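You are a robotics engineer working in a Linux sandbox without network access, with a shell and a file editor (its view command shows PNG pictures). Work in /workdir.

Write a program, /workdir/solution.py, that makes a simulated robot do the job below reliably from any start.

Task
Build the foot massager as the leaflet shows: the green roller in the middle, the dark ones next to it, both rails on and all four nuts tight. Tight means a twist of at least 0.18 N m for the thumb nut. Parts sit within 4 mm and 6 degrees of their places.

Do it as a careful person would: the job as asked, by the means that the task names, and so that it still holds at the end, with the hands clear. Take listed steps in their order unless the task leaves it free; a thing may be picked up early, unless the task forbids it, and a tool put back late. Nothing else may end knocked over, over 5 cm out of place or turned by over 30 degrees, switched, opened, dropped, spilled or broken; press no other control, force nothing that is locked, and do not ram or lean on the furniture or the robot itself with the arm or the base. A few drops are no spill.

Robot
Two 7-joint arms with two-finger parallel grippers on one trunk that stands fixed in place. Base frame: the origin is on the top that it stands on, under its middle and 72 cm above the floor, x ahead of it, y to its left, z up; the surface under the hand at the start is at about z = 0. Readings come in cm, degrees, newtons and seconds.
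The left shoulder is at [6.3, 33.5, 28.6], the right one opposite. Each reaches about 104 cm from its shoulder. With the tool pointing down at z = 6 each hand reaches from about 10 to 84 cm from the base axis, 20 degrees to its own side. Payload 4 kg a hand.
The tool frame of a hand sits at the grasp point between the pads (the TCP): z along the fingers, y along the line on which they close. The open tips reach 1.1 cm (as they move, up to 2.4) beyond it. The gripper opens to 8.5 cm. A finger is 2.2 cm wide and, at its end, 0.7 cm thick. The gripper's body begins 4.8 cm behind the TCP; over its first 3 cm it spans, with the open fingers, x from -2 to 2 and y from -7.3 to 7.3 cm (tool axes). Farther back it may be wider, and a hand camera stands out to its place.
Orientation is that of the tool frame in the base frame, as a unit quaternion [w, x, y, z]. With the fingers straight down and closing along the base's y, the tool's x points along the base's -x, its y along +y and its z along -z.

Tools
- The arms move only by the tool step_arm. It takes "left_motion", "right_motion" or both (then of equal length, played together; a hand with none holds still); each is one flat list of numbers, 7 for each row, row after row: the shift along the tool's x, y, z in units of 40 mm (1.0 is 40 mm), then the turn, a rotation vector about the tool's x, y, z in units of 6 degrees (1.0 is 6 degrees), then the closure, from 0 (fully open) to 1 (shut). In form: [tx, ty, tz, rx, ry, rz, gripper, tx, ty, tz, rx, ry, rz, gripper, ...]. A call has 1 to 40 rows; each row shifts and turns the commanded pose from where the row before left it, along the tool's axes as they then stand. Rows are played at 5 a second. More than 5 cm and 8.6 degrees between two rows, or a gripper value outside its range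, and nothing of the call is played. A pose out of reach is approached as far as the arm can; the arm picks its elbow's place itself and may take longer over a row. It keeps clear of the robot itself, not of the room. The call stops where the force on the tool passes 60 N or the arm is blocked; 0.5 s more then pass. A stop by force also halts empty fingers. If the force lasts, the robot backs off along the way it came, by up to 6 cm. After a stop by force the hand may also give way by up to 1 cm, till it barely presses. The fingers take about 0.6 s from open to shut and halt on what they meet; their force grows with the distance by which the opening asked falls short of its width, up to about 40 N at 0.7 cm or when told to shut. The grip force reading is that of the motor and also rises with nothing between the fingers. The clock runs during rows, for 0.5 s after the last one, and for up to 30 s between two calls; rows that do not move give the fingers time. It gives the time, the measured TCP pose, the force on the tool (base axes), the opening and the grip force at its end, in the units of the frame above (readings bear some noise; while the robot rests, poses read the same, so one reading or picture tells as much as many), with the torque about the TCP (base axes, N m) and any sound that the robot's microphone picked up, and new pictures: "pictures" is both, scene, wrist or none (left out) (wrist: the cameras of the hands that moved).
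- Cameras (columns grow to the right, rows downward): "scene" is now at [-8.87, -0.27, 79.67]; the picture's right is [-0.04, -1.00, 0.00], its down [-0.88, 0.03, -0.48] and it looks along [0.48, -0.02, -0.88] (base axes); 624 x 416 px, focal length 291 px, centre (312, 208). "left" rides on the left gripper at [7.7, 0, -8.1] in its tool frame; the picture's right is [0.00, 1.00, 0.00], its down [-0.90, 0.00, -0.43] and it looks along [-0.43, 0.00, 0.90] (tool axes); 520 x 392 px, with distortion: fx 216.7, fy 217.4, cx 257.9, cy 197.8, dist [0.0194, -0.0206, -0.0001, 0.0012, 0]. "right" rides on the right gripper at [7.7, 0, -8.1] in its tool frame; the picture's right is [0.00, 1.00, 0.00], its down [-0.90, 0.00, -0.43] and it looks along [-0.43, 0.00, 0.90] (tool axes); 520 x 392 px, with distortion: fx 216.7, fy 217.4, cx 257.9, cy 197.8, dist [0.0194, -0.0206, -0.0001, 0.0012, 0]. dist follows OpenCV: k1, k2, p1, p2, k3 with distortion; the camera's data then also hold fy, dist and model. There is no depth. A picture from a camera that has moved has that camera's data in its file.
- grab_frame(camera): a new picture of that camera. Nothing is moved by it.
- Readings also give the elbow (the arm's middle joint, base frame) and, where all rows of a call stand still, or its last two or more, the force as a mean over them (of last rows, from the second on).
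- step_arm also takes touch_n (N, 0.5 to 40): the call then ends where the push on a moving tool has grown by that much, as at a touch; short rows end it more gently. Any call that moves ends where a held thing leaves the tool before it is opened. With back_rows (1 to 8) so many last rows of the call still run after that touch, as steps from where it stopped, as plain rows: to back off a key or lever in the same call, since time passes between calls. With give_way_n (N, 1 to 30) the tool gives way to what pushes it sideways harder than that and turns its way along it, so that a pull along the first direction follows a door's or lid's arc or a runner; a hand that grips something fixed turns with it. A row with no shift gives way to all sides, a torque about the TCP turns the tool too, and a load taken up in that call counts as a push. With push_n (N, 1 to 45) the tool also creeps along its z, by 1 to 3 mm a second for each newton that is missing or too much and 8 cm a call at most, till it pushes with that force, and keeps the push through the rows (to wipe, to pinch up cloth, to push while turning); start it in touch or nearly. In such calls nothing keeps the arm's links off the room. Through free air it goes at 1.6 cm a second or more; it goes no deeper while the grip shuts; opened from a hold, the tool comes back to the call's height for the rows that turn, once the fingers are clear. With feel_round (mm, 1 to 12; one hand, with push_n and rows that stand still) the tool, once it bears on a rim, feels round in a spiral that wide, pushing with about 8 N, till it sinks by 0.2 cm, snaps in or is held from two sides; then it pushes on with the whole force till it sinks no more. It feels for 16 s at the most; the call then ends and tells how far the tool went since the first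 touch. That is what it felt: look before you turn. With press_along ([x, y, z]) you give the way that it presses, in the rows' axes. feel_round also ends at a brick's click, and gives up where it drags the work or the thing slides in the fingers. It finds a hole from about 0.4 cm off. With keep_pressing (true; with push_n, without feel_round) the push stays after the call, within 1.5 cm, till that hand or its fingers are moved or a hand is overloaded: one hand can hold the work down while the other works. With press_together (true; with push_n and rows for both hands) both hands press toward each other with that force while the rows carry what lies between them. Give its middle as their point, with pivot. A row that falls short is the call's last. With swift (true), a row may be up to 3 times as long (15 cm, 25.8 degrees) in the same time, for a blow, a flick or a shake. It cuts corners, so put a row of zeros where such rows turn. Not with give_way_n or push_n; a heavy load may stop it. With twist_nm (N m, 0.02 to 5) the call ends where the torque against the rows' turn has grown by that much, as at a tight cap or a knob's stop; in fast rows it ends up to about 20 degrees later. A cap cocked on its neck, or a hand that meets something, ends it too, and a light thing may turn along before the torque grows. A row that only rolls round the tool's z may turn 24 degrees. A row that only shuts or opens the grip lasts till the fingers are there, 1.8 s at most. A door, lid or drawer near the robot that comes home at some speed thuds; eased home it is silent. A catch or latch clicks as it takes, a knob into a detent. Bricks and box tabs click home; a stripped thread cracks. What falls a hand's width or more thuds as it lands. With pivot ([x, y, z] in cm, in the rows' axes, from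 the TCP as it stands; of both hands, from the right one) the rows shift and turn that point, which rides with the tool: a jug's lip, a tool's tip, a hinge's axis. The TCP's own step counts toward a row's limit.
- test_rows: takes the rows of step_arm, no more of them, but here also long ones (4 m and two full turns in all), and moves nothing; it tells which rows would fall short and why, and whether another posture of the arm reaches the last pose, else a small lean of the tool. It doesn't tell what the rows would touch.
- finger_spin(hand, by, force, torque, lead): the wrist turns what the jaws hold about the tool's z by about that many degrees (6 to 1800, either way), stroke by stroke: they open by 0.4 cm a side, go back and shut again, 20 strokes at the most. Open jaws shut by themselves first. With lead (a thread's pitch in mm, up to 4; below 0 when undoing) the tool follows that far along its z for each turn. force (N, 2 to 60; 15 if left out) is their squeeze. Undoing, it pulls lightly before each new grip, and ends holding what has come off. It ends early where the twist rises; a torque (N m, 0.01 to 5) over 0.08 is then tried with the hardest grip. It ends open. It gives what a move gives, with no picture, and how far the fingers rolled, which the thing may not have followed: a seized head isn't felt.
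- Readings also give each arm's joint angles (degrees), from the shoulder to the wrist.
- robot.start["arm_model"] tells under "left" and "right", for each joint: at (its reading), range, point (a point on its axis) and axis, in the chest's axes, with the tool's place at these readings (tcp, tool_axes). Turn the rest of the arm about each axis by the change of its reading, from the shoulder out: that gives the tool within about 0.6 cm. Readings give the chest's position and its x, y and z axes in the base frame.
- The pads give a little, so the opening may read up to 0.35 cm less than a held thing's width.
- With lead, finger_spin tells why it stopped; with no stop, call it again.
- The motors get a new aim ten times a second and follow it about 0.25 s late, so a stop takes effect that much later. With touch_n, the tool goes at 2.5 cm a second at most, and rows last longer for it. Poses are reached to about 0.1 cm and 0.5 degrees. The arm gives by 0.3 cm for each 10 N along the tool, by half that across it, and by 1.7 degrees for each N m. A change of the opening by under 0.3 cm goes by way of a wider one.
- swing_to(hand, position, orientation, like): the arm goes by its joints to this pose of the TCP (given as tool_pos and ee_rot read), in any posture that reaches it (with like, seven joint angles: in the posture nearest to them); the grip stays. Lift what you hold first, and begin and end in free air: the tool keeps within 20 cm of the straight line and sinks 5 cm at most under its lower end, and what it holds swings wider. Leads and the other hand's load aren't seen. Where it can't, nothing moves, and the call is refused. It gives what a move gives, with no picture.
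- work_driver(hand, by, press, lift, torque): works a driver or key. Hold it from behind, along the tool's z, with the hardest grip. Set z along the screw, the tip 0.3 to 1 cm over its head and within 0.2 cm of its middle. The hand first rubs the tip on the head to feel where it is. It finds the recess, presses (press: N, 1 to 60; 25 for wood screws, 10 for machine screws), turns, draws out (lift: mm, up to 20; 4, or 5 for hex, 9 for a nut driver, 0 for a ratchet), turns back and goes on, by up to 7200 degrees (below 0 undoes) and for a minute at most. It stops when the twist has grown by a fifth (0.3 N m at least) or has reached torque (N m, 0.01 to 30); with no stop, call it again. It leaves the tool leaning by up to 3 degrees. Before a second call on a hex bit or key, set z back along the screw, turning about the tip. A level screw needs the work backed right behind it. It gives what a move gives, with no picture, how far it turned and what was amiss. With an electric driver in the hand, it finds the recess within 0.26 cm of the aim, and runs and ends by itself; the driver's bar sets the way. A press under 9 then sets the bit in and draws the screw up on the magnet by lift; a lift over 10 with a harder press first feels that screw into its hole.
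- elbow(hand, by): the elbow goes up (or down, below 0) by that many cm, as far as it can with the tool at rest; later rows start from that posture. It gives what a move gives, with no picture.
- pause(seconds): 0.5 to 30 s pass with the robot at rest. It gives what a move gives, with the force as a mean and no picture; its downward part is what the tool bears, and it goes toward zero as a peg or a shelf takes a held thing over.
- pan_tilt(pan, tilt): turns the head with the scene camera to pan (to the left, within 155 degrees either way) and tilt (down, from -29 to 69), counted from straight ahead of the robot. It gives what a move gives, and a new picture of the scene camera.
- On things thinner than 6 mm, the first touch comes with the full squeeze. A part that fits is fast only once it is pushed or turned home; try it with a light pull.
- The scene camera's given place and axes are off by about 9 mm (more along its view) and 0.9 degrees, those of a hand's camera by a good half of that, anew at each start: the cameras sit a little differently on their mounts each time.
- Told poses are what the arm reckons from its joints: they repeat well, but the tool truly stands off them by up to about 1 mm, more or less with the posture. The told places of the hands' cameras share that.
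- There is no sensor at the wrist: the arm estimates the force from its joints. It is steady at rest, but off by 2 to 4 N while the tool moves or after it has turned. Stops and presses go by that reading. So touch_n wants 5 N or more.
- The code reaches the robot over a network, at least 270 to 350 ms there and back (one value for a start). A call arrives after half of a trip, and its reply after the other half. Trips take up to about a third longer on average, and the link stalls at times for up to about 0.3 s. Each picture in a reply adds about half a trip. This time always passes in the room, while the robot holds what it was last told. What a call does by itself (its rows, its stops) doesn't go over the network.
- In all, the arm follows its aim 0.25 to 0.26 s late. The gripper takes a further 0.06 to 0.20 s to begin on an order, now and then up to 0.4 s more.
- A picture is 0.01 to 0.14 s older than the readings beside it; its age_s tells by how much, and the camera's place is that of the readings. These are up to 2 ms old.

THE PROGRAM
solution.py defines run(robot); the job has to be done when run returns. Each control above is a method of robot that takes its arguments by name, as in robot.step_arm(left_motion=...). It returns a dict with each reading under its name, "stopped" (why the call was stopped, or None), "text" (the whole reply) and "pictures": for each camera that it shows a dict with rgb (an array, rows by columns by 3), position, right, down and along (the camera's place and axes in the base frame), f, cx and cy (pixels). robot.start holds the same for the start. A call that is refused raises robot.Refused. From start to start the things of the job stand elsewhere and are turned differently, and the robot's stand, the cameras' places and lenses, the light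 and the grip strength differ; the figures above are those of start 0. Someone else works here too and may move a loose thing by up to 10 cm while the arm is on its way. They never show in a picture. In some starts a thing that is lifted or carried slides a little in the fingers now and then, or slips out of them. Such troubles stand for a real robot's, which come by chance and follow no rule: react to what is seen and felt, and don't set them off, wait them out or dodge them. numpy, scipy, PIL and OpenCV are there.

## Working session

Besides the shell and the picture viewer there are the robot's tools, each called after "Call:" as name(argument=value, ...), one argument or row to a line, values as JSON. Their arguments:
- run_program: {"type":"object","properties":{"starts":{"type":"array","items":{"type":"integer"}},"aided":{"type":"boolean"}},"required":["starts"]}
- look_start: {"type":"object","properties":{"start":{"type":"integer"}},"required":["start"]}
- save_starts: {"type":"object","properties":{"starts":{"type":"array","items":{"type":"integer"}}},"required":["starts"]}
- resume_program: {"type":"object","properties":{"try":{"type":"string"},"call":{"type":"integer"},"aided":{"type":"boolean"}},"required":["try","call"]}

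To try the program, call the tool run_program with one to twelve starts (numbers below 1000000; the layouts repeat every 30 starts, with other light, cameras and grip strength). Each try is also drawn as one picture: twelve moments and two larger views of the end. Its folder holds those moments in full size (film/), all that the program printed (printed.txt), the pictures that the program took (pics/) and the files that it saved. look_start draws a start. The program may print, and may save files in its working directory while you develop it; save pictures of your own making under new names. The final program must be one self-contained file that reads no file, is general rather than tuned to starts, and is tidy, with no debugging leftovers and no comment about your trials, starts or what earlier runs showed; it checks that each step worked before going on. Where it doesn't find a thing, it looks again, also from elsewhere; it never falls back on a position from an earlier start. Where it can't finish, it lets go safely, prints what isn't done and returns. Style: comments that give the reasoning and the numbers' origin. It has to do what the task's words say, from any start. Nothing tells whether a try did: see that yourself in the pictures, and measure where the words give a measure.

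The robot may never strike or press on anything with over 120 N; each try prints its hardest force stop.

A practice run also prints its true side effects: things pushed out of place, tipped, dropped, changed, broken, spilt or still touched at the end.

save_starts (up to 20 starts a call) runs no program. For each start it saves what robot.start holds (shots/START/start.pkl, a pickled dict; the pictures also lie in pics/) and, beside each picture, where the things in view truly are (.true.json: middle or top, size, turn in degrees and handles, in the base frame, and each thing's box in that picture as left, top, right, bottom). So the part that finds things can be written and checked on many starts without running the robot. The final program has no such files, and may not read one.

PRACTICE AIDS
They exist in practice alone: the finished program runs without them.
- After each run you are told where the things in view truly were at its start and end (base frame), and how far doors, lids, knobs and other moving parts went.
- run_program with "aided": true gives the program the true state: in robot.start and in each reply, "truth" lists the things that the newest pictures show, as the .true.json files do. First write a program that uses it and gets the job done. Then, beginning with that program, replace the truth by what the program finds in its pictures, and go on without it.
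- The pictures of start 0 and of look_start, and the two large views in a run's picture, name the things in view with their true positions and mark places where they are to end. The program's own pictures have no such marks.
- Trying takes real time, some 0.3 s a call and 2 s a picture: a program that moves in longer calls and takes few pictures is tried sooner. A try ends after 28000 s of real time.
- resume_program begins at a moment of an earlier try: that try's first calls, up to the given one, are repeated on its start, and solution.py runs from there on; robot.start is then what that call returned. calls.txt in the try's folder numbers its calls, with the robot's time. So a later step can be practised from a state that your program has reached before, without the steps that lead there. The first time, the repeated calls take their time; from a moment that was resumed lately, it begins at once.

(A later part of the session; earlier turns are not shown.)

```bash
cd /workdir; grep -v 'best_fit\|set_fingers' runs/015_start0/log.txt | cut -c1-230 | awk 'NR<24 || (NR>56 && NR<125)'; tail -1 runs/015_start0/log.txt
```

```text
   0    0.0  > get_bearings [] real 0 cpu 1
   1    6.0   CALL step_arm {'pictures': 'wrist'} None {"left joints allow a turn about the tool's z of": [180.0, -170.0], "right joints allow a turn about the tool's z of": [170.0, -180.0]} [37.04, 29.98, 30.08] [33.8, 0.9, 29.3,
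   1    6.0   search_frame [ [v0 v1]] -> True <36.20 3.58 0.62 h-85.7 s0.0>
   2   13.5   CALL step_arm {'pictures': 'wrist'} None {"left joints allow a turn about the tool's z of": [120.0, -360.0]} [38.86, 9.81, 16.99] [37.1, 22.1, 2.9, 106.6, -1.6, 51.7, 121.5] 8.51
   3   17.2   CALL step_arm {'pictures': 'wrist'} None {"left joints allow a turn about the tool's z of": [220.0, -260.0]} [34.92, 3.3, 11.93] [63.2, 29.2, 24.9, 109.3, -17.0, 45.0, 36.0] 8.51
   4   20.9   CALL step_arm {'pictures': 'wrist'} None {"left joints allow a turn about the tool's z of": [310.0, -160.0]} [33.52, -1.74, 16.04] [84.5, 33.6, 49.9, 101.2, -29.3, 59.1, -48.9] 8.51
   4   20.9   calibrate [[v0 v2 v3 v4]] -> [<36.34 3.34 -0.00 h-85.9 s0.0> 0.88] [-0.12  0.04 -0.22  0.7  -0.49  0.73]
   5   25.6   CALL step_arm {'pictures': 'none'} None {"left joints allow a turn about the tool's z of": [170.0, -250.0]} [37.16, 33.66, 29.98] [61.8, 0.7, 65.1, 107.7, -0.6, 72.1, 3.6] 8.51
   6   30.9   CALL step_arm {'pictures': 'wrist'} None {"right joints allow a turn about the tool's z of": [350.0, -110.0]} [39.19, -2.58, 16.78] [23.8, 30.6, -27.9, 97.0, 16.8, 56.7, 103.4] 8.51
   7   34.6   CALL step_arm {'pictures': 'wrist'} None {"right joints allow a turn about the tool's z of": [250.0, -210.0]} [35.47, 3.47, 11.9] [48.3, 33.9, -4.0, 97.3, 3.0, 49.1, 17.0] 8.51
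   8   38.2   CALL step_arm {'pictures': 'wrist'} None {"right joints allow a turn about the tool's z of": [150.0, -300.0]} [33.5, 8.33, 15.98] [69.1, 33.8, 20.4, 90.0, -13.1, 58.3, -64.2] 8.51
   8   38.2   calibrate [[v1 v5 v6 v7]] -> [<36.30 3.28 0.00 h-86.0 s0.1> 0.88] [-0.03 -0.43  0.33 -0.13  0.42 -0.01]
   9   42.6   CALL step_arm {'pictures': 'wrist'} None {"left joints allow a turn about the tool's z of": [170.0, -250.0], "right joints allow a turn about the tool's z of": [160.0, -180.0]} [37.12, 33.61, 29.98] [61.8, 0.6, 65.0,
   9   42.6   search_parts [ [v8 v9]] -> None jade[<39.96 -23.17 2.91 h-0.3 s1.4>] ribbed[<40.00 39.44 2.71 h0.4 s0.8> <40.01 27.00 2.72 h-0.8 s1.4>] toothed[<40.00 33.20 2.79 h-0.2 s0.5> <39.97 -16.99 2.82 h-0.2 s0.8>] rail[<36.0
   9   42.6  > mount_roller [ jade] real 37 cpu 11
   9   42.6   plan [ jade [0] [left right]] -> [1.22 right <39.93 -23.17 4.35 f-0.3 l1> <0.00 0.00 1.43 f0.0 l0> 4.80] 
  10   51.7   CALL step_arm {'pictures': 'wrist'} None {"right joints allow a turn about the tool's z of": [220.0, -280.0]} [36.92, -15.08, 15.91] [49.8, 18.8, 25.7, 116.3, -11.3, 47.3, -17.7] 6.52
  11   53.6   CALL step_arm {'pictures': 'wrist'} None {"right joints allow a turn about the tool's z of": [230.0, -260.0]} [39.77, -23.16, 10.83] [34.5, 23.7, 23.8, 122.3, -15.7, 35.8, 0.0] 4.81
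  11   53.6   fit_loose [jade [v10 v11]] -> <39.96 -23.21 2.99 h-0.1 s0.4> TRUE [40.0, -23.2, 2.9] y-90.0 t0
  11   53.6   plan [ jade [0] [right]] -> [1.18 right <39.95 -23.21 4.42 f-0.1 l0> <0.00 0.00 1.43 f0.0 l0> 4.80] 
  12   55.9   CALL step_arm {'pictures': 'none'} None {"right joints allow a turn about the tool's z of": [230.0, -260.0]} [39.95, -23.18, 8.39] [32.3, 27.2, 21.6, 123.0, -18.2, 32.1, 2.4] 4.81
  13   58.6    CALL step_arm {'touch_n': 8, 'pictures': 'none'} None {"right joints allow a turn about the tool's z of": [230.0, -260.0]} [40.04, -23.2, 4.43] [28.6, 32.7, 17.1, 124.6, -21.9, 24.7, 5.8] 4.81
  13   58.6   feel [ right] -> 0.00 <39.95 -23.21 4.42 f-0.1 l0> at <40.04 -23.20 4.43 f-0.1 l1>
  33  102.9    CALL step_arm {'pictures': 'none'} None {"left joints allow a turn about the tool's z of": [280.0, -200.0]} [35.7, 8.94, 5.64] [69.7, 39.1, 44.7, 118.7, -43.6, 40.4, -0.4] 4.6
  34  104.5   CALL step_arm {'pictures': 'none'} None {"left joints allow a turn about the tool's z of": [280.0, -200.0]} [35.7, 8.94, 9.62] [73.1, 34.6, 49.3, 116.8, -37.2, 45.7, -5.7] 4.6
  34  104.5  > mount_roller [ ribbed] real 79 cpu 15
  34  104.5   plan [ ribbed [1] [left right]] -> [1.20 left <40.05 27.00 4.15 f-0.8 l1> <0.00 0.00 1.43 f0.0 l0> 4.80] 
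  35  107.3   CALL step_arm {'pictures': 'wrist'} None {"left joints allow a turn about the tool's z of": [280.0, -230.0]} [36.94, 19.13, 15.94] [67.0, 22.4, 56.6, 119.8, -24.5, 50.5, 4.5] 6.48
  36  109.2   CALL step_arm {'pictures': 'wrist'} None {"left joints allow a turn about the tool's z of": [260.0, -240.0]} [40.25, 26.92, 10.6] [45.7, 30.1, 49.6, 121.6, -33.2, 44.2, 26.5] 4.81
  36  109.2   fit_loose [ribbed [v16 v17]] -> <40.02 27.02 2.98 h-0.0 s0.1> TRUE [40.0, 27.0, 2.9] y-90.0 t0
  36  109.2   plan [ ribbed [1] [left]] -> [1.15 left <40.01 27.02 4.42 f-0.0 l0> <0.00 0.00 1.43 f0.0 l0> 4.80] 
  37  111.5   CALL step_arm {'pictures': 'none'} None {"left joints allow a turn about the tool's z of": [250.0, -240.0]} [40.02, 27.01, 8.46] [43.5, 31.7, 46.5, 124.3, -37.3, 39.0, 29.2] 4.81
  38  114.1    CALL step_arm {'touch_n': 8, 'pictures': 'none'} None {"left joints allow a turn about the tool's z of": [250.0, -240.0]} [40.03, 27.02, 4.53] [38.1, 36.3, 39.4, 126.0, -44.6, 32.5, 34.9] 4.81
  38  114.1   feel [ left] -> 0.00 <40.01 27.02 4.42 f-0.0 l0> at <40.03 27.02 4.53 f0.2 l0>
  39  115.9    CALL step_arm {'pictures': 'none'} None {"left joints allow a turn about the tool's z of": [250.0, -240.0]} [40.03, 27.02, 4.54] [38.1, 36.3, 39.4, 126.1, -44.6, 32.5, 34.9] 3.44
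  40  117.6   CALL step_arm {'pictures': 'none'} None {"left joints allow a turn about the tool's z of": [250.0, -240.0]} [40.04, 27.0, 7.02] [42.0, 33.6, 44.7, 125.1, -40.5, 36.9, 31.6] 3.44
  41  119.2   CALL step_arm {'pictures': 'none'} None {"right joints allow a turn about the tool's z of": [240.0, -170.0]} [39.17, -30.35, 29.91] [36.4, 4.6, 35.4, 104.1, -3.1, 72.5, 0.3] 4.64
  42  123.5   CALL step_arm {'pictures': 'wrist'} None {"left joints allow a turn about the tool's z of": [280.0, -180.0]} [36.83, -2.23, 10.78] [79.4, 42.0, 49.5, 99.9, -37.9, 56.3, -19.3] 3.44
  42  123.5   see_load [ left v18] -> None in tool [ 0.03  0.02  1.53 -0.   -0.04  0.24] TRUE [36.8, -2.2, 9.2] y-86.0 t0
  42  123.5   fit_frame [ [v18] [0.25 0.25 0.12 0.15 0.15 0.60]] -> [<36.30 3.29 0.00 h-86.0 s0.0> 0.85] TRUE [36.3, 3.3, 3.5] y-86.0 t0
  43  125.8   CALL step_arm {'pictures': 'none'} None {"left joints allow a turn about the tool's z of": [280.0, -180.0]} [36.72, -2.22, 8.52] [78.4, 43.9, 47.6, 101.1, -39.7, 53.4, -18.1] 3.44
  44  128.3    CALL step_arm {'touch_n': 6, 'pictures': 'none'} stopped in row 7 (left hand): the force on the tool changed by as much as was asked; the commanded pose now lies on the row's line, as far along as the tool got {"lef
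  44  128.3   feel [ left] -> 0.40 <36.67 -2.28 5.23 f4.3 l0> at <36.67 -2.22 5.63 f4.2 l0>
  44  128.3   height_over [ left] -> 0.10 
  45  129.6   CALL step_arm {'pictures': 'none'} None {"left joints allow a turn about the tool's z of": [280.0, -180.0]} [36.6, -2.24, 5.68] [77.7, 46.6, 45.9, 102.6, -42.9, 49.8, -15.8] 3.44
  46  130.8    CALL step_arm {'pictures': 'none'} None {"left joints allow a turn about the tool's z of": [280.0, -180.0]} [36.43, -2.26, 5.64] [77.9, 46.5, 45.8, 102.7, -42.9, 49.7, -15.9] 4.6
  47  132.5   CALL step_arm {'pictures': 'none'} None {"left joints allow a turn about the tool's z of": [280.0, -180.0]} [36.49, -2.28, 9.68] [79.5, 42.7, 48.5, 100.9, -38.6, 54.4, -19.1] 4.6
  47  132.5  > mount_roller [ toothed] real 99 cpu 17
  47  132.5   plan [ toothed [-2 2] [left right]] -> [0.65 left <39.99 33.20 4.22 f-0.2 l0> <0.00 0.00 1.43 f0.0 l0> 4.80] 
  47  132.5   plan [ toothed [-2 2] [left right]] -> [0.96 right <39.95 -16.99 4.26 f-0.2 l1> <0.00 0.00 1.43 f0.0 l0> 4.80] 
  48  136.7   CALL step_arm {'pictures': 'wrist'} None {"left joints allow a turn about the tool's z of": [190.0, -250.0]} [36.96, 25.24, 15.95] [60.5, 19.8, 59.3, 123.6, -22.8, 48.1, 12.9] 6.48
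  49  138.6   CALL step_arm {'pictures': 'wrist'} None {"left joints allow a turn about the tool's z of": [250.0, -250.0]} [39.99, 33.17, 10.66] [36.6, 28.4, 50.2, 124.3, -33.5, 41.4, 36.8] 4.81
  49  138.6   fit_loose [toothed [v19 v20]] -> <40.01 33.23 2.84 h-0.1 s0.5> TRUE [40.0, 33.2, 2.9] y-90.0 t0
  49  138.6   plan [ toothed [-2 2] [left]] -> [0.65 left <40.00 33.23 4.28 f-0.1 l1> <0.00 0.00 1.43 f0.0 l0> 4.80] 
  50  140.7   CALL step_arm {'pictures': 'none'} None {"left joints allow a turn about the tool's z of": [250.0, -250.0]} [39.92, 33.14, 8.3] [32.8, 31.1, 46.0, 125.8, -38.2, 37.7, 40.6] 4.81
  51  143.4    CALL step_arm {'touch_n': 8, 'pictures': 'none'} None {"left joints allow a turn about the tool's z of": [240.0, -250.0]} [39.93, 33.17, 4.37] [26.9, 35.8, 38.4, 127.5, -45.7, 31.2, 47.1] 4.81
  51  143.4   feel [ left] -> 0.00 <40.00 33.23 4.28 f-0.1 l1> at <39.93 33.17 4.37 f0.0 l1>
  52  145.4    CALL step_arm {'pictures': 'none'} None {"left joints allow a turn about the tool's z of": [240.0, -250.0]} [39.94, 33.16, 4.39] [26.9, 35.7, 38.4, 127.5, -45.7, 31.2, 47.1] 3.4
  53  147.0   CALL step_arm {'pictures': 'none'} None {"left joints allow a turn about the tool's z of": [240.0, -250.0]} [39.97, 33.17, 6.91] [31.1, 33.0, 44.1, 126.5, -41.5, 35.7, 43.6] 3.4
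  54  150.6   CALL step_arm {'pictures': 'wrist'} None {"left joints allow a turn about the tool's z of": [280.0, -210.0]} [35.52, 14.44, 10.81] [69.7, 29.8, 52.1, 122.6, -35.1, 43.5, 1.4] 3.4
  54  150.6   see_load [ left v21] -> None in tool [ 0.08 -0.01  1.53 -0.    0.02  0.1 ] TRUE [35.6, 14.4, 9.3] y-86.0 t1
  54  150.6   fit_frame [ [v21] [0.25 0.25 0.12 0.15 0.15 0.60]] -> [<36.32 3.32 -0.02 h-85.9 s0.0> 0.87] TRUE [36.3, 3.3, 3.5] y-86.0 t0
  55  152.8   CALL step_arm {'pictures': 'none'} None {"left joints allow a turn about the tool's z of": [280.0, -210.0]} [35.44, 14.44, 8.46] [67.6, 33.0, 49.7, 124.0, -40.0, 40.6, 5.3] 3.4
  56  155.3    CALL step_arm {'touch_n': 6, 'pictures': 'none'} stopped in row 7 (left hand): the force on the tool changed by as much as was asked; the commanded pose now lies on the row's line, as far along as the tool got {"lef
  56  155.3   feel [ left] -> 0.26 <35.44 14.47 5.21 f4.2 l0> at <35.45 14.49 5.47 f4.4 l0>
  56  155.3   height_over [ left] -> -0.04 
  57  156.6   CALL step_arm {'pictures': 'none'} None {"left joints allow a turn about the tool's z of": [280.0, -210.0]} [35.34, 14.48, 5.53] [63.9, 36.1, 44.4, 125.7, -45.3, 35.5, 9.7] 3.4
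  58  158.3    CALL step_arm {'pictures': 'none'} None {"left joints allow a turn about the tool's z of": [280.0, -210.0]} [35.23, 14.44, 5.51] [63.8, 36.3, 44.4, 125.4, -45.0, 36.1, 9.5] 4.6
  59  160.0   CALL step_arm {'pictures': 'none'} None {"left joints allow a turn about the tool's z of": [280.0, -210.0]} [35.2, 14.45, 9.58] [68.5, 31.3, 50.4, 123.5, -37.1, 42.0, 2.8] 4.6
  59  160.0  > mount_roller [ toothed] real 119 cpu 19
  59  160.0   plan [ toothed [2] [left right]] -> [0.96 right <39.95 -16.99 4.26 f-0.2 l1> <0.00 0.00 1.43 f0.0 l0> 4.80] 
  60  163.2   CALL step_arm {'pictures': 'none'} None {"left joints allow a turn about the tool's z of": [170.0, -250.0]} [39.21, 33.52, 30.05] [61.6, 7.9, 71.6, 104.5, -7.7, 73.6, 12.0] 4.6
  61  166.5   CALL step_arm {'pictures': 'wrist'} None {"right joints allow a turn about the tool's z of": [210.0, -280.0]} [36.94, -9.01, 16.05] [54.8, 22.3, 23.3, 110.2, -11.8, 49.9, -24.9] 6.52
  62  168.3   CALL step_arm {'pictures': 'wrist'} None {"right joints allow a turn about the tool's z of": [220.0, -270.0]} [39.81, -17.02, 10.78] [41.5, 25.9, 21.8, 117.9, -15.0, 38.2, -10.4] 4.85
  62  168.3   fit_loose [toothed [v22 v23]] -> <39.98 -17.03 2.87 h0.0 s0.5> TRUE [40.0, -17.0, 2.9] y-90.0 t0
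  62  168.3   plan [ toothed [2] [right]] -> [0.95 right <39.97 -17.03 4.30 f0.0 l1> <0.00 0.00 1.43 f0.0 l0> 4.80] 
  63  170.4   CALL step_arm {'pictures': 'none'} None {"right joints allow a turn about the tool's z of": [220.0, -270.0]} [40.04, -16.98, 8.22] [39.8, 29.3, 19.8, 118.8, -16.9, 34.0, -8.2] 4.85
  64  173.1    CALL step_arm {'touch_n': 8, 'pictures': 'none'} None {"right joints allow a turn about the tool's z of": [220.0, -270.0]} [40.06, -16.97, 4.26] [37.0, 34.5, 16.3, 120.3, -19.9, 27.2, -5.7] 4.85
  64  173.1   feel [ right] -> 0.00 <39.97 -17.03 4.30 f0.0 l1> at <40.06 -16.97 4.26 f0.0 l1>
  65  174.6    CALL step_arm {'pictures': 'none'} None {"right joints allow a turn about the tool's z of": [220.0, -270.0]} [40.06, -16.97, 4.27] [37.0, 34.5, 16.3, 120.4, -19.9, 27.2, -5.7] 3.4
  66  176.2   CALL step_arm {'pictures': 'none'} None {"right joints allow a turn about the tool's z of": [220.0, -270.0]} [40.07, -16.96, 6.79] [38.7, 31.1, 18.4, 119.4, -17.8, 31.5, -7.5] 3.4
  67  179.1   CALL step_arm {'pictures': 'wrist'} None {"right joints allow a turn about the tool's z of": [200.0, -270.0]} [37.23, -7.83, 10.54] [53.5, 29.1, 20.4, 112.1, -14.7, 41.5, -20.5] 3.4
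  67  179.1   see_load [ right v24] -> None in tool [-0.05  0.02  1.46 -0.   -0.23  0.16] TRUE [37.2, -7.8, 9.2] y-86.0 t1
  67  179.1   fit_frame [ [v24] [0.25 0.25 0.12 0.15 0.15 0.60]] -> [<36.28 3.26 -0.01 h-86.0 s0.1> 0.83] TRUE [36.3, 3.3, 3.5] y-86.0 t0
  68  181.3   CALL step_arm {'pictures': 'none'} None {"right joints allow a turn about the tool's z of": [200.0, -270.0]} [37.07, -7.89, 8.44] [52.4, 31.0, 18.8, 114.2, -16.0, 36.8, -18.8] 3.4
  69  183.9    CALL step_arm {'touch_n': 6, 'pictures': 'none'} stopped in row 7 (right hand): the force on the tool changed by as much as was asked; the commanded pose now lies on the row's line, as far along as the tool got {"ri
  69  183.9   feel [ right] -> 0.22 <37.10 -7.89 5.15 f4.1 l0> at <37.17 -7.86 5.36 f4.2 l0>
  69  183.9   height_over [ right] -> -0.09 
  70  185.2   CALL step_arm {'pictures': 'none'} None {"right joints allow a turn about the tool's z of": [200.0, -270.0]} [37.04, -7.87, 5.46] [51.0, 34.6, 16.8, 115.8, -17.9, 31.5, -17.5] 3.4
  71  186.9    CALL step_arm {'pictures': 'none'} None {"right joints allow a turn about the tool's z of": [200.0, -270.0]} [36.87, -7.85, 5.42] [50.7, 34.6, 16.6, 115.6, -18.0, 32.0, -17.3] 4.6
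  72  188.6   CALL step_arm {'pictures': 'none'} None {"right joints allow a turn about the tool's z of": [200.0, -270.0]} [36.83, -7.86, 9.45] [52.6, 29.7, 18.9, 113.9, -15.2, 38.5, -19.8] 4.6
 209 1213.1  END real 1238 cpu 43
```

```bash
cd /workdir; grep -m3 'straighten\|swing' runs/015_start28/log.txt | cut -c1-330; grep -m3 -B4 'out of reach' runs/015_start28/log.txt | cut -c1-330; echo; grep -A42 -m1 '> mount_nut' runs/015_start1/log.txt | cut -c1-200
```

```text
   1    6.0   > straighten [ left <37.00 30.59 30.00 f0.0 l0>] real 7 cpu 3
   2   13.9    CALL swing_to {'hand': 'left', 'position': [37.0, 30.591014338114043, 30.0], 'orientation': [6.123233995736766e-17, 1.0, 0.0, 0.0], 'like': [5.412913514323189, 10.0, 0.0, 100.0, 0.0, 70.0, -5.412913514323179]} None {} [37.0, 30.57, 29.98] [96.3, -1.7, 92.8, 107.9, 1.6, 72.1, -4.0] 8.51
  79  244.4   feel [ left] -> 0.00 <33.85 41.40 4.24 f-0.0 l2> at <33.82 41.45 4.33 f-0.1 l3>
  80  245.8    CALL step_arm {'pictures': 'none'} None {"left joints allow a turn about the tool's z of": [240.0, -180.0]} [33.82, 41.46, 4.35] [122.3, -43.0, 123.3, 137.0, 70.7, 40.0, -55.4] 2.01
  80  245.8   set_fingers [ left 0] -> None 2.01
  81  247.5   CALL step_arm {'pictures': 'none'} None {"left joints allow a turn about the tool's z of": [250.0, -180.0]} [33.78, 41.5, 6.83] [118.4, -39.8, 117.9, 135.9, 63.1, 42.6, -49.1] 2.01
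  82  252.0   CALL step_arm {'pictures': 'wrist'} None {'left hand out of reach, approached as far as the arm can': 'row 16 (row 16: joint 1 at its end (1 is at the shoulder); short by 2.9 cm and 6.0 degrees)', "left joints allow a turn about the tool's z of": [210.0, -140.0]} [33.56, 5.76, 11.09] [175.4, -60.1, 94.5, 115.2, 63.
  82  252.0  PRINT Trying again: the left arm stopped: out of reach.
  82  252.0  > clear_up [] real 262 cpu 59
  82  252.0   > put_down [ left] real 262 cpu 59
  83  253.8    CALL step_arm {'pictures': 'none'} None {"left joints allow a turn about the tool's z of": [210.0, -150.0]} [33.61, 5.78, 14.13] [174.2, -57.4, 91.4, 113.1, 59.8, 77.1, -31.1] 2.01
  84  257.4    CALL step_arm {'pictures': 'none'} None {'left hand out of reach, approached as far as the arm can': 'row 4 (row 4: joint 1 at its end (1 is at the shoulder); short by 2.9 cm and 3.0 degrees)', "left joints allow a turn about the tool's z of": [210.0, -150.0]} [30.61, 5.79, 14.31] [175.4, -54.8, 91.2, 116.6, 57.9,

 139  331.2  > mount_nut [] real 323 cpu 26
 139  331.2   plan [ nut [[-1 -1] [-1 1] [1 -1] [1 1]] [left right]] -> [3.31 right <20.99 31.02 3.45 f75.0 l0> <0.00 0.00 2.10 f0.0 l0> 4.05] 
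 139  331.2   plan [ nut [[-1 -1] [-1 1] [1 -1] [1 1]] [left right]] -> [2.37 right <20.95 23.00 3.40 f75.0 l1> <0.00 0.00 2.10 f0.0 l0> 4.05] 
 140  334.0   CALL step_arm {'pictures': 'none'} None {"left joints allow a turn about the tool's z of": [150.0, -200.0]} [34.1, 46.05, 30.2] [1.4, 0.8, 27.0, 106.9, -0.2, 72.5, 26.0] 8.51
 141  337.1   CALL step_arm {'pictures': 'wrist'} None {"right joints allow a turn about the tool's z of": [220.0, -200.0]} [27.93, 18.18, 15.96] [70.8, 40.5, 7.3, 75.3, -5.0, 64.5, 12.3] 6.52
 142  339.0   CALL step_arm {'pictures': 'wrist'} None {"right joints allow a turn about the tool's z of": [210.0, -210.0]} [20.98, 23.07, 9.81] [77.9, 46.9, 6.2, 74.9, -6.0, 57.5, 4.3] 4.03
 142  339.0    best_fit [nut [v42 v43] [[<0.00 0.00 0.00 h0.0 s0.0> [0.40 0.40 0.30 0 0 0] 0] [<0.00 0.00 0.00 h0.0 s0.0> [0.40 0.40 0.30 12 12 0] 0.04] [<0.00 0.00 0.00 f0.0 l0> [0.40 0.40 0.30 0 0 0
 142  339.0   fit_loose [nut [v42 v43]] -> <20.97 22.86 1.32 h-0.0 s0.0> TRUE [21.0, 23.0, 1.4] y-90.0 t0
 142  339.0   plan [ nut [[-1 -1] [-1 1] [1 -1] [1 1]] [right]] -> [2.31 right <20.97 22.86 3.43 f75.0 l0> <0.00 0.00 2.10 f0.0 l0> 4.05] 
 143  341.2   CALL step_arm {'pictures': 'none'} None {"right joints allow a turn about the tool's z of": [210.0, -210.0]} [21.03, 22.88, 7.45] [77.8, 49.1, 6.0, 75.2, -5.9, 56.0, 4.2] 4.03
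 144  343.8    CALL step_arm {'touch_n': 8, 'pictures': 'none'} None {"right joints allow a turn about the tool's z of": [210.0, -210.0]} [20.96, 22.86, 3.44] [77.6, 52.5, 5.5, 76.6, -6.0, 51.2, 4.3] 
 144  343.8   feel [ right] -> 0.00 <20.97 22.86 3.43 f75.0 l0> at <20.96 22.86 3.44 f74.7 l0>
 145  345.1    CALL step_arm {'pictures': 'none'} None {"right joints allow a turn about the tool's z of": [210.0, -210.0]} [20.95, 22.88, 3.47] [77.6, 52.5, 5.5, 76.6, -6.0, 51.2, 4.3] 2.41
 145  345.1   set_fingers [ right 0] -> None 2.41
 146  346.7   CALL step_arm {'pictures': 'none'} None {"right joints allow a turn about the tool's z of": [210.0, -210.0]} [21.0, 22.87, 5.96] [78.3, 50.4, 6.9, 75.9, -7.0, 54.2, 4.9] 2.41
 147  351.3   CALL step_arm {'pictures': 'wrist'} None {"right joints allow a turn about the tool's z of": [200.0, -280.0]} [35.72, -8.38, 10.84] [58.3, 27.8, 25.9, 115.1, -18.4, 41.1, -19.0] 2.41
 147  351.3    best_fit [nut [v44] [[<0.00 0.00 0.00 h0.0 s0.0> [0.20 0.08 0.06 0.30 0.30 0] 0] [<0.00 0.00 0.00 h0.0 s0.0> [0.40 0.08 0.40 0.30 15 0] 0.08]]] -> [<36.35 -8.49 9.27 h2.0 s1.3> 0.66] 
 147  351.3   see_load [ right v44] -> None in tool [ 0.61  0.05  1.63  0.01  1.36 -0.  ] TRUE [35.9, -8.4, 8.8] y-154.0 t0
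 147  351.3   fit_frame [ [v44] [0.25 0.25 0.12 0.15 0.15 0.60]] -> [<28.14 -0.28 0.00 h-88.3 s0.1> 0.90] TRUE [28.1, -0.1, 3.5] y-88.0 t0
 148  353.3   CALL step_arm {'pictures': 'none'} None {"right joints allow a turn about the tool's z of": [200.0, -280.0]} [35.21, -8.27, 9.89] [57.5, 28.9, 24.9, 115.6, -19.6, 40.3, -18.4] 2.41
 149  354.6    CALL step_arm {'touch_n': 6, 'pictures': 'none'} stopped in row 2 (right hand): the force on the tool changed by as much as was asked; the commanded pose now lies on the row's line, as 
 149  354.6   feel [ right 0.25] -> 1.46 <35.22 -8.41 8.44 f1.7 l1> at <35.18 -8.31 9.90 f1.6 l1>
 149  354.6   height_over [ right] -> 1.66 
 150  355.9   CALL step_arm {'pictures': 'none'} None {"right joints allow a turn about the tool's z of": [200.0, -280.0]} [35.15, -8.31, 10.9] [58.1, 27.7, 25.5, 115.0, -18.6, 42.0, -19.3] 2.41
 151  357.1   CALL step_arm {'pictures': 'wrist'} None {"right joints allow a turn about the tool's z of": [200.0, -280.0]} [35.22, -8.39, 10.41] [57.7, 28.6, 25.3, 114.7, -18.7, 42.2, -19.2] 2.41
 151  357.1    best_fit [nut [v45] [[<0.00 0.00 0.00 h0.0 s0.0> [0.20 0.08 0.06 0.30 0.30 0] 0] [<0.00 0.00 0.00 h0.0 s0.0> [0.40 0.08 0.40 0.30 15 0] 0.08]]] -> [<35.78 -8.53 8.84 h1.7 s0.5> 0.66] 
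 151  357.1   see_load [ right v45] -> None in tool [ 0.63  0.07  1.61  0.02  1.36 -0.  ] TRUE [35.3, -8.4, 8.3] y-155.0 t2
 151  357.1   fit_frame [ [v45] [0.25 0.25 0.12 0.15 0.15 0.60]] -> [<28.13 -0.28 0.00 h-88.2 s0.1> 0.89] TRUE [28.1, -0.1, 3.5] y-88.0 t0
 152  358.8   CALL step_arm {'pictures': 'none'} None {"right joints allow a turn about the tool's z of": [200.0, -280.0]} [35.44, -8.29, 9.88] [57.1, 29.0, 24.7, 115.4, -19.5, 40.3, -18.3] 2.41
 153  360.2    CALL step_arm {'touch_n': 6, 'pictures': 'none'} stopped in row 3 (right hand): the force on the tool changed by as much as was asked; the commanded pose now lies on the row's line, as 
 153  360.2   feel [ right 0.25] -> 1.46 <35.36 -8.38 8.42 f1.8 l1> at <35.42 -8.34 9.88 f1.6 l1>
 153  360.2   height_over [ right] -> 1.66 
 154  361.4   CALL step_arm {'pictures': 'none'} None {"right joints allow a turn about the tool's z of": [200.0, -280.0]} [35.37, -8.26, 10.89] [57.8, 27.9, 25.3, 114.7, -18.5, 42.1, -19.4] 2.41
 155  362.7   CALL step_arm {'pictures': 'wrist'} None {"right joints allow a turn about the tool's z of": [200.0, -280.0]} [35.21, -8.32, 10.37] [57.1, 28.5, 24.6, 114.9, -18.9, 41.7, -18.4] 2.41
 155  362.7    best_fit [nut [v46] [[<0.00 0.00 0.00 h0.0 s0.0> [0.20 0.08 0.06 0.30 0.30 0] 0] [<0.00 0.00 0.00 h0.0 s0.0> [0.40 0.08 0.40 0.30 15 0] 0.08]]] -> [<35.80 -8.44 8.83 h2.1 s0.3> 0.68] 
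 155  362.7   see_load [ right v46] -> None in tool [ 0.65  0.06  1.58  0.02  1.36 -0.  ] TRUE [35.3, -8.3, 8.3] y-154.0 t2
 155  362.7   fit_frame [ [v46] [0.25 0.25 0.12 0.15 0.15 0.60]] -> [<28.13 -0.27 0.00 h-88.2 s0.0> 0.88] TRUE [28.1, -0.1, 3.5] y-88.0 t0
 156  364.4   CALL step_arm {'pictures': 'none'} None {"right joints allow a turn about the tool's z of": [200.0, -280.0]} [35.03, -8.29, 9.89] [57.5, 28.7, 24.6, 115.9, -19.3, 40.0, -19.0] 2.41
 157  365.7    CALL step_arm {'touch_n': 6, 'pictures': 'none'} stopped in row 2 (right hand): the force on the tool changed by as much as was asked; the commanded pose now lies on the row's line, as 
 157  365.7   feel [ right 0.25] -> 1.49 <35.03 -8.39 8.40 f1.8 l1> at <34.95 -8.30 9.89 f1.6 l1>
 157  365.7   height_over [ right] -> 1.69 
 158  367.0   CALL step_arm {'pictures': 'none'} None {"right joints allow a turn about the tool's z of": [200.0, -280.0]} [35.0, -8.33, 10.84] [57.9, 27.6, 25.0, 115.4, -18.3, 41.6, -19.8] 2.41
 159  368.2   CALL step_arm {'pictures': 'wrist'} None {"right joints allow a turn about the tool's z of": [200.0, -280.0]} [35.29, -8.39, 10.4] [57.7, 28.4, 24.9, 115.0, -18.1, 41.5, -19.4] 2.41
```

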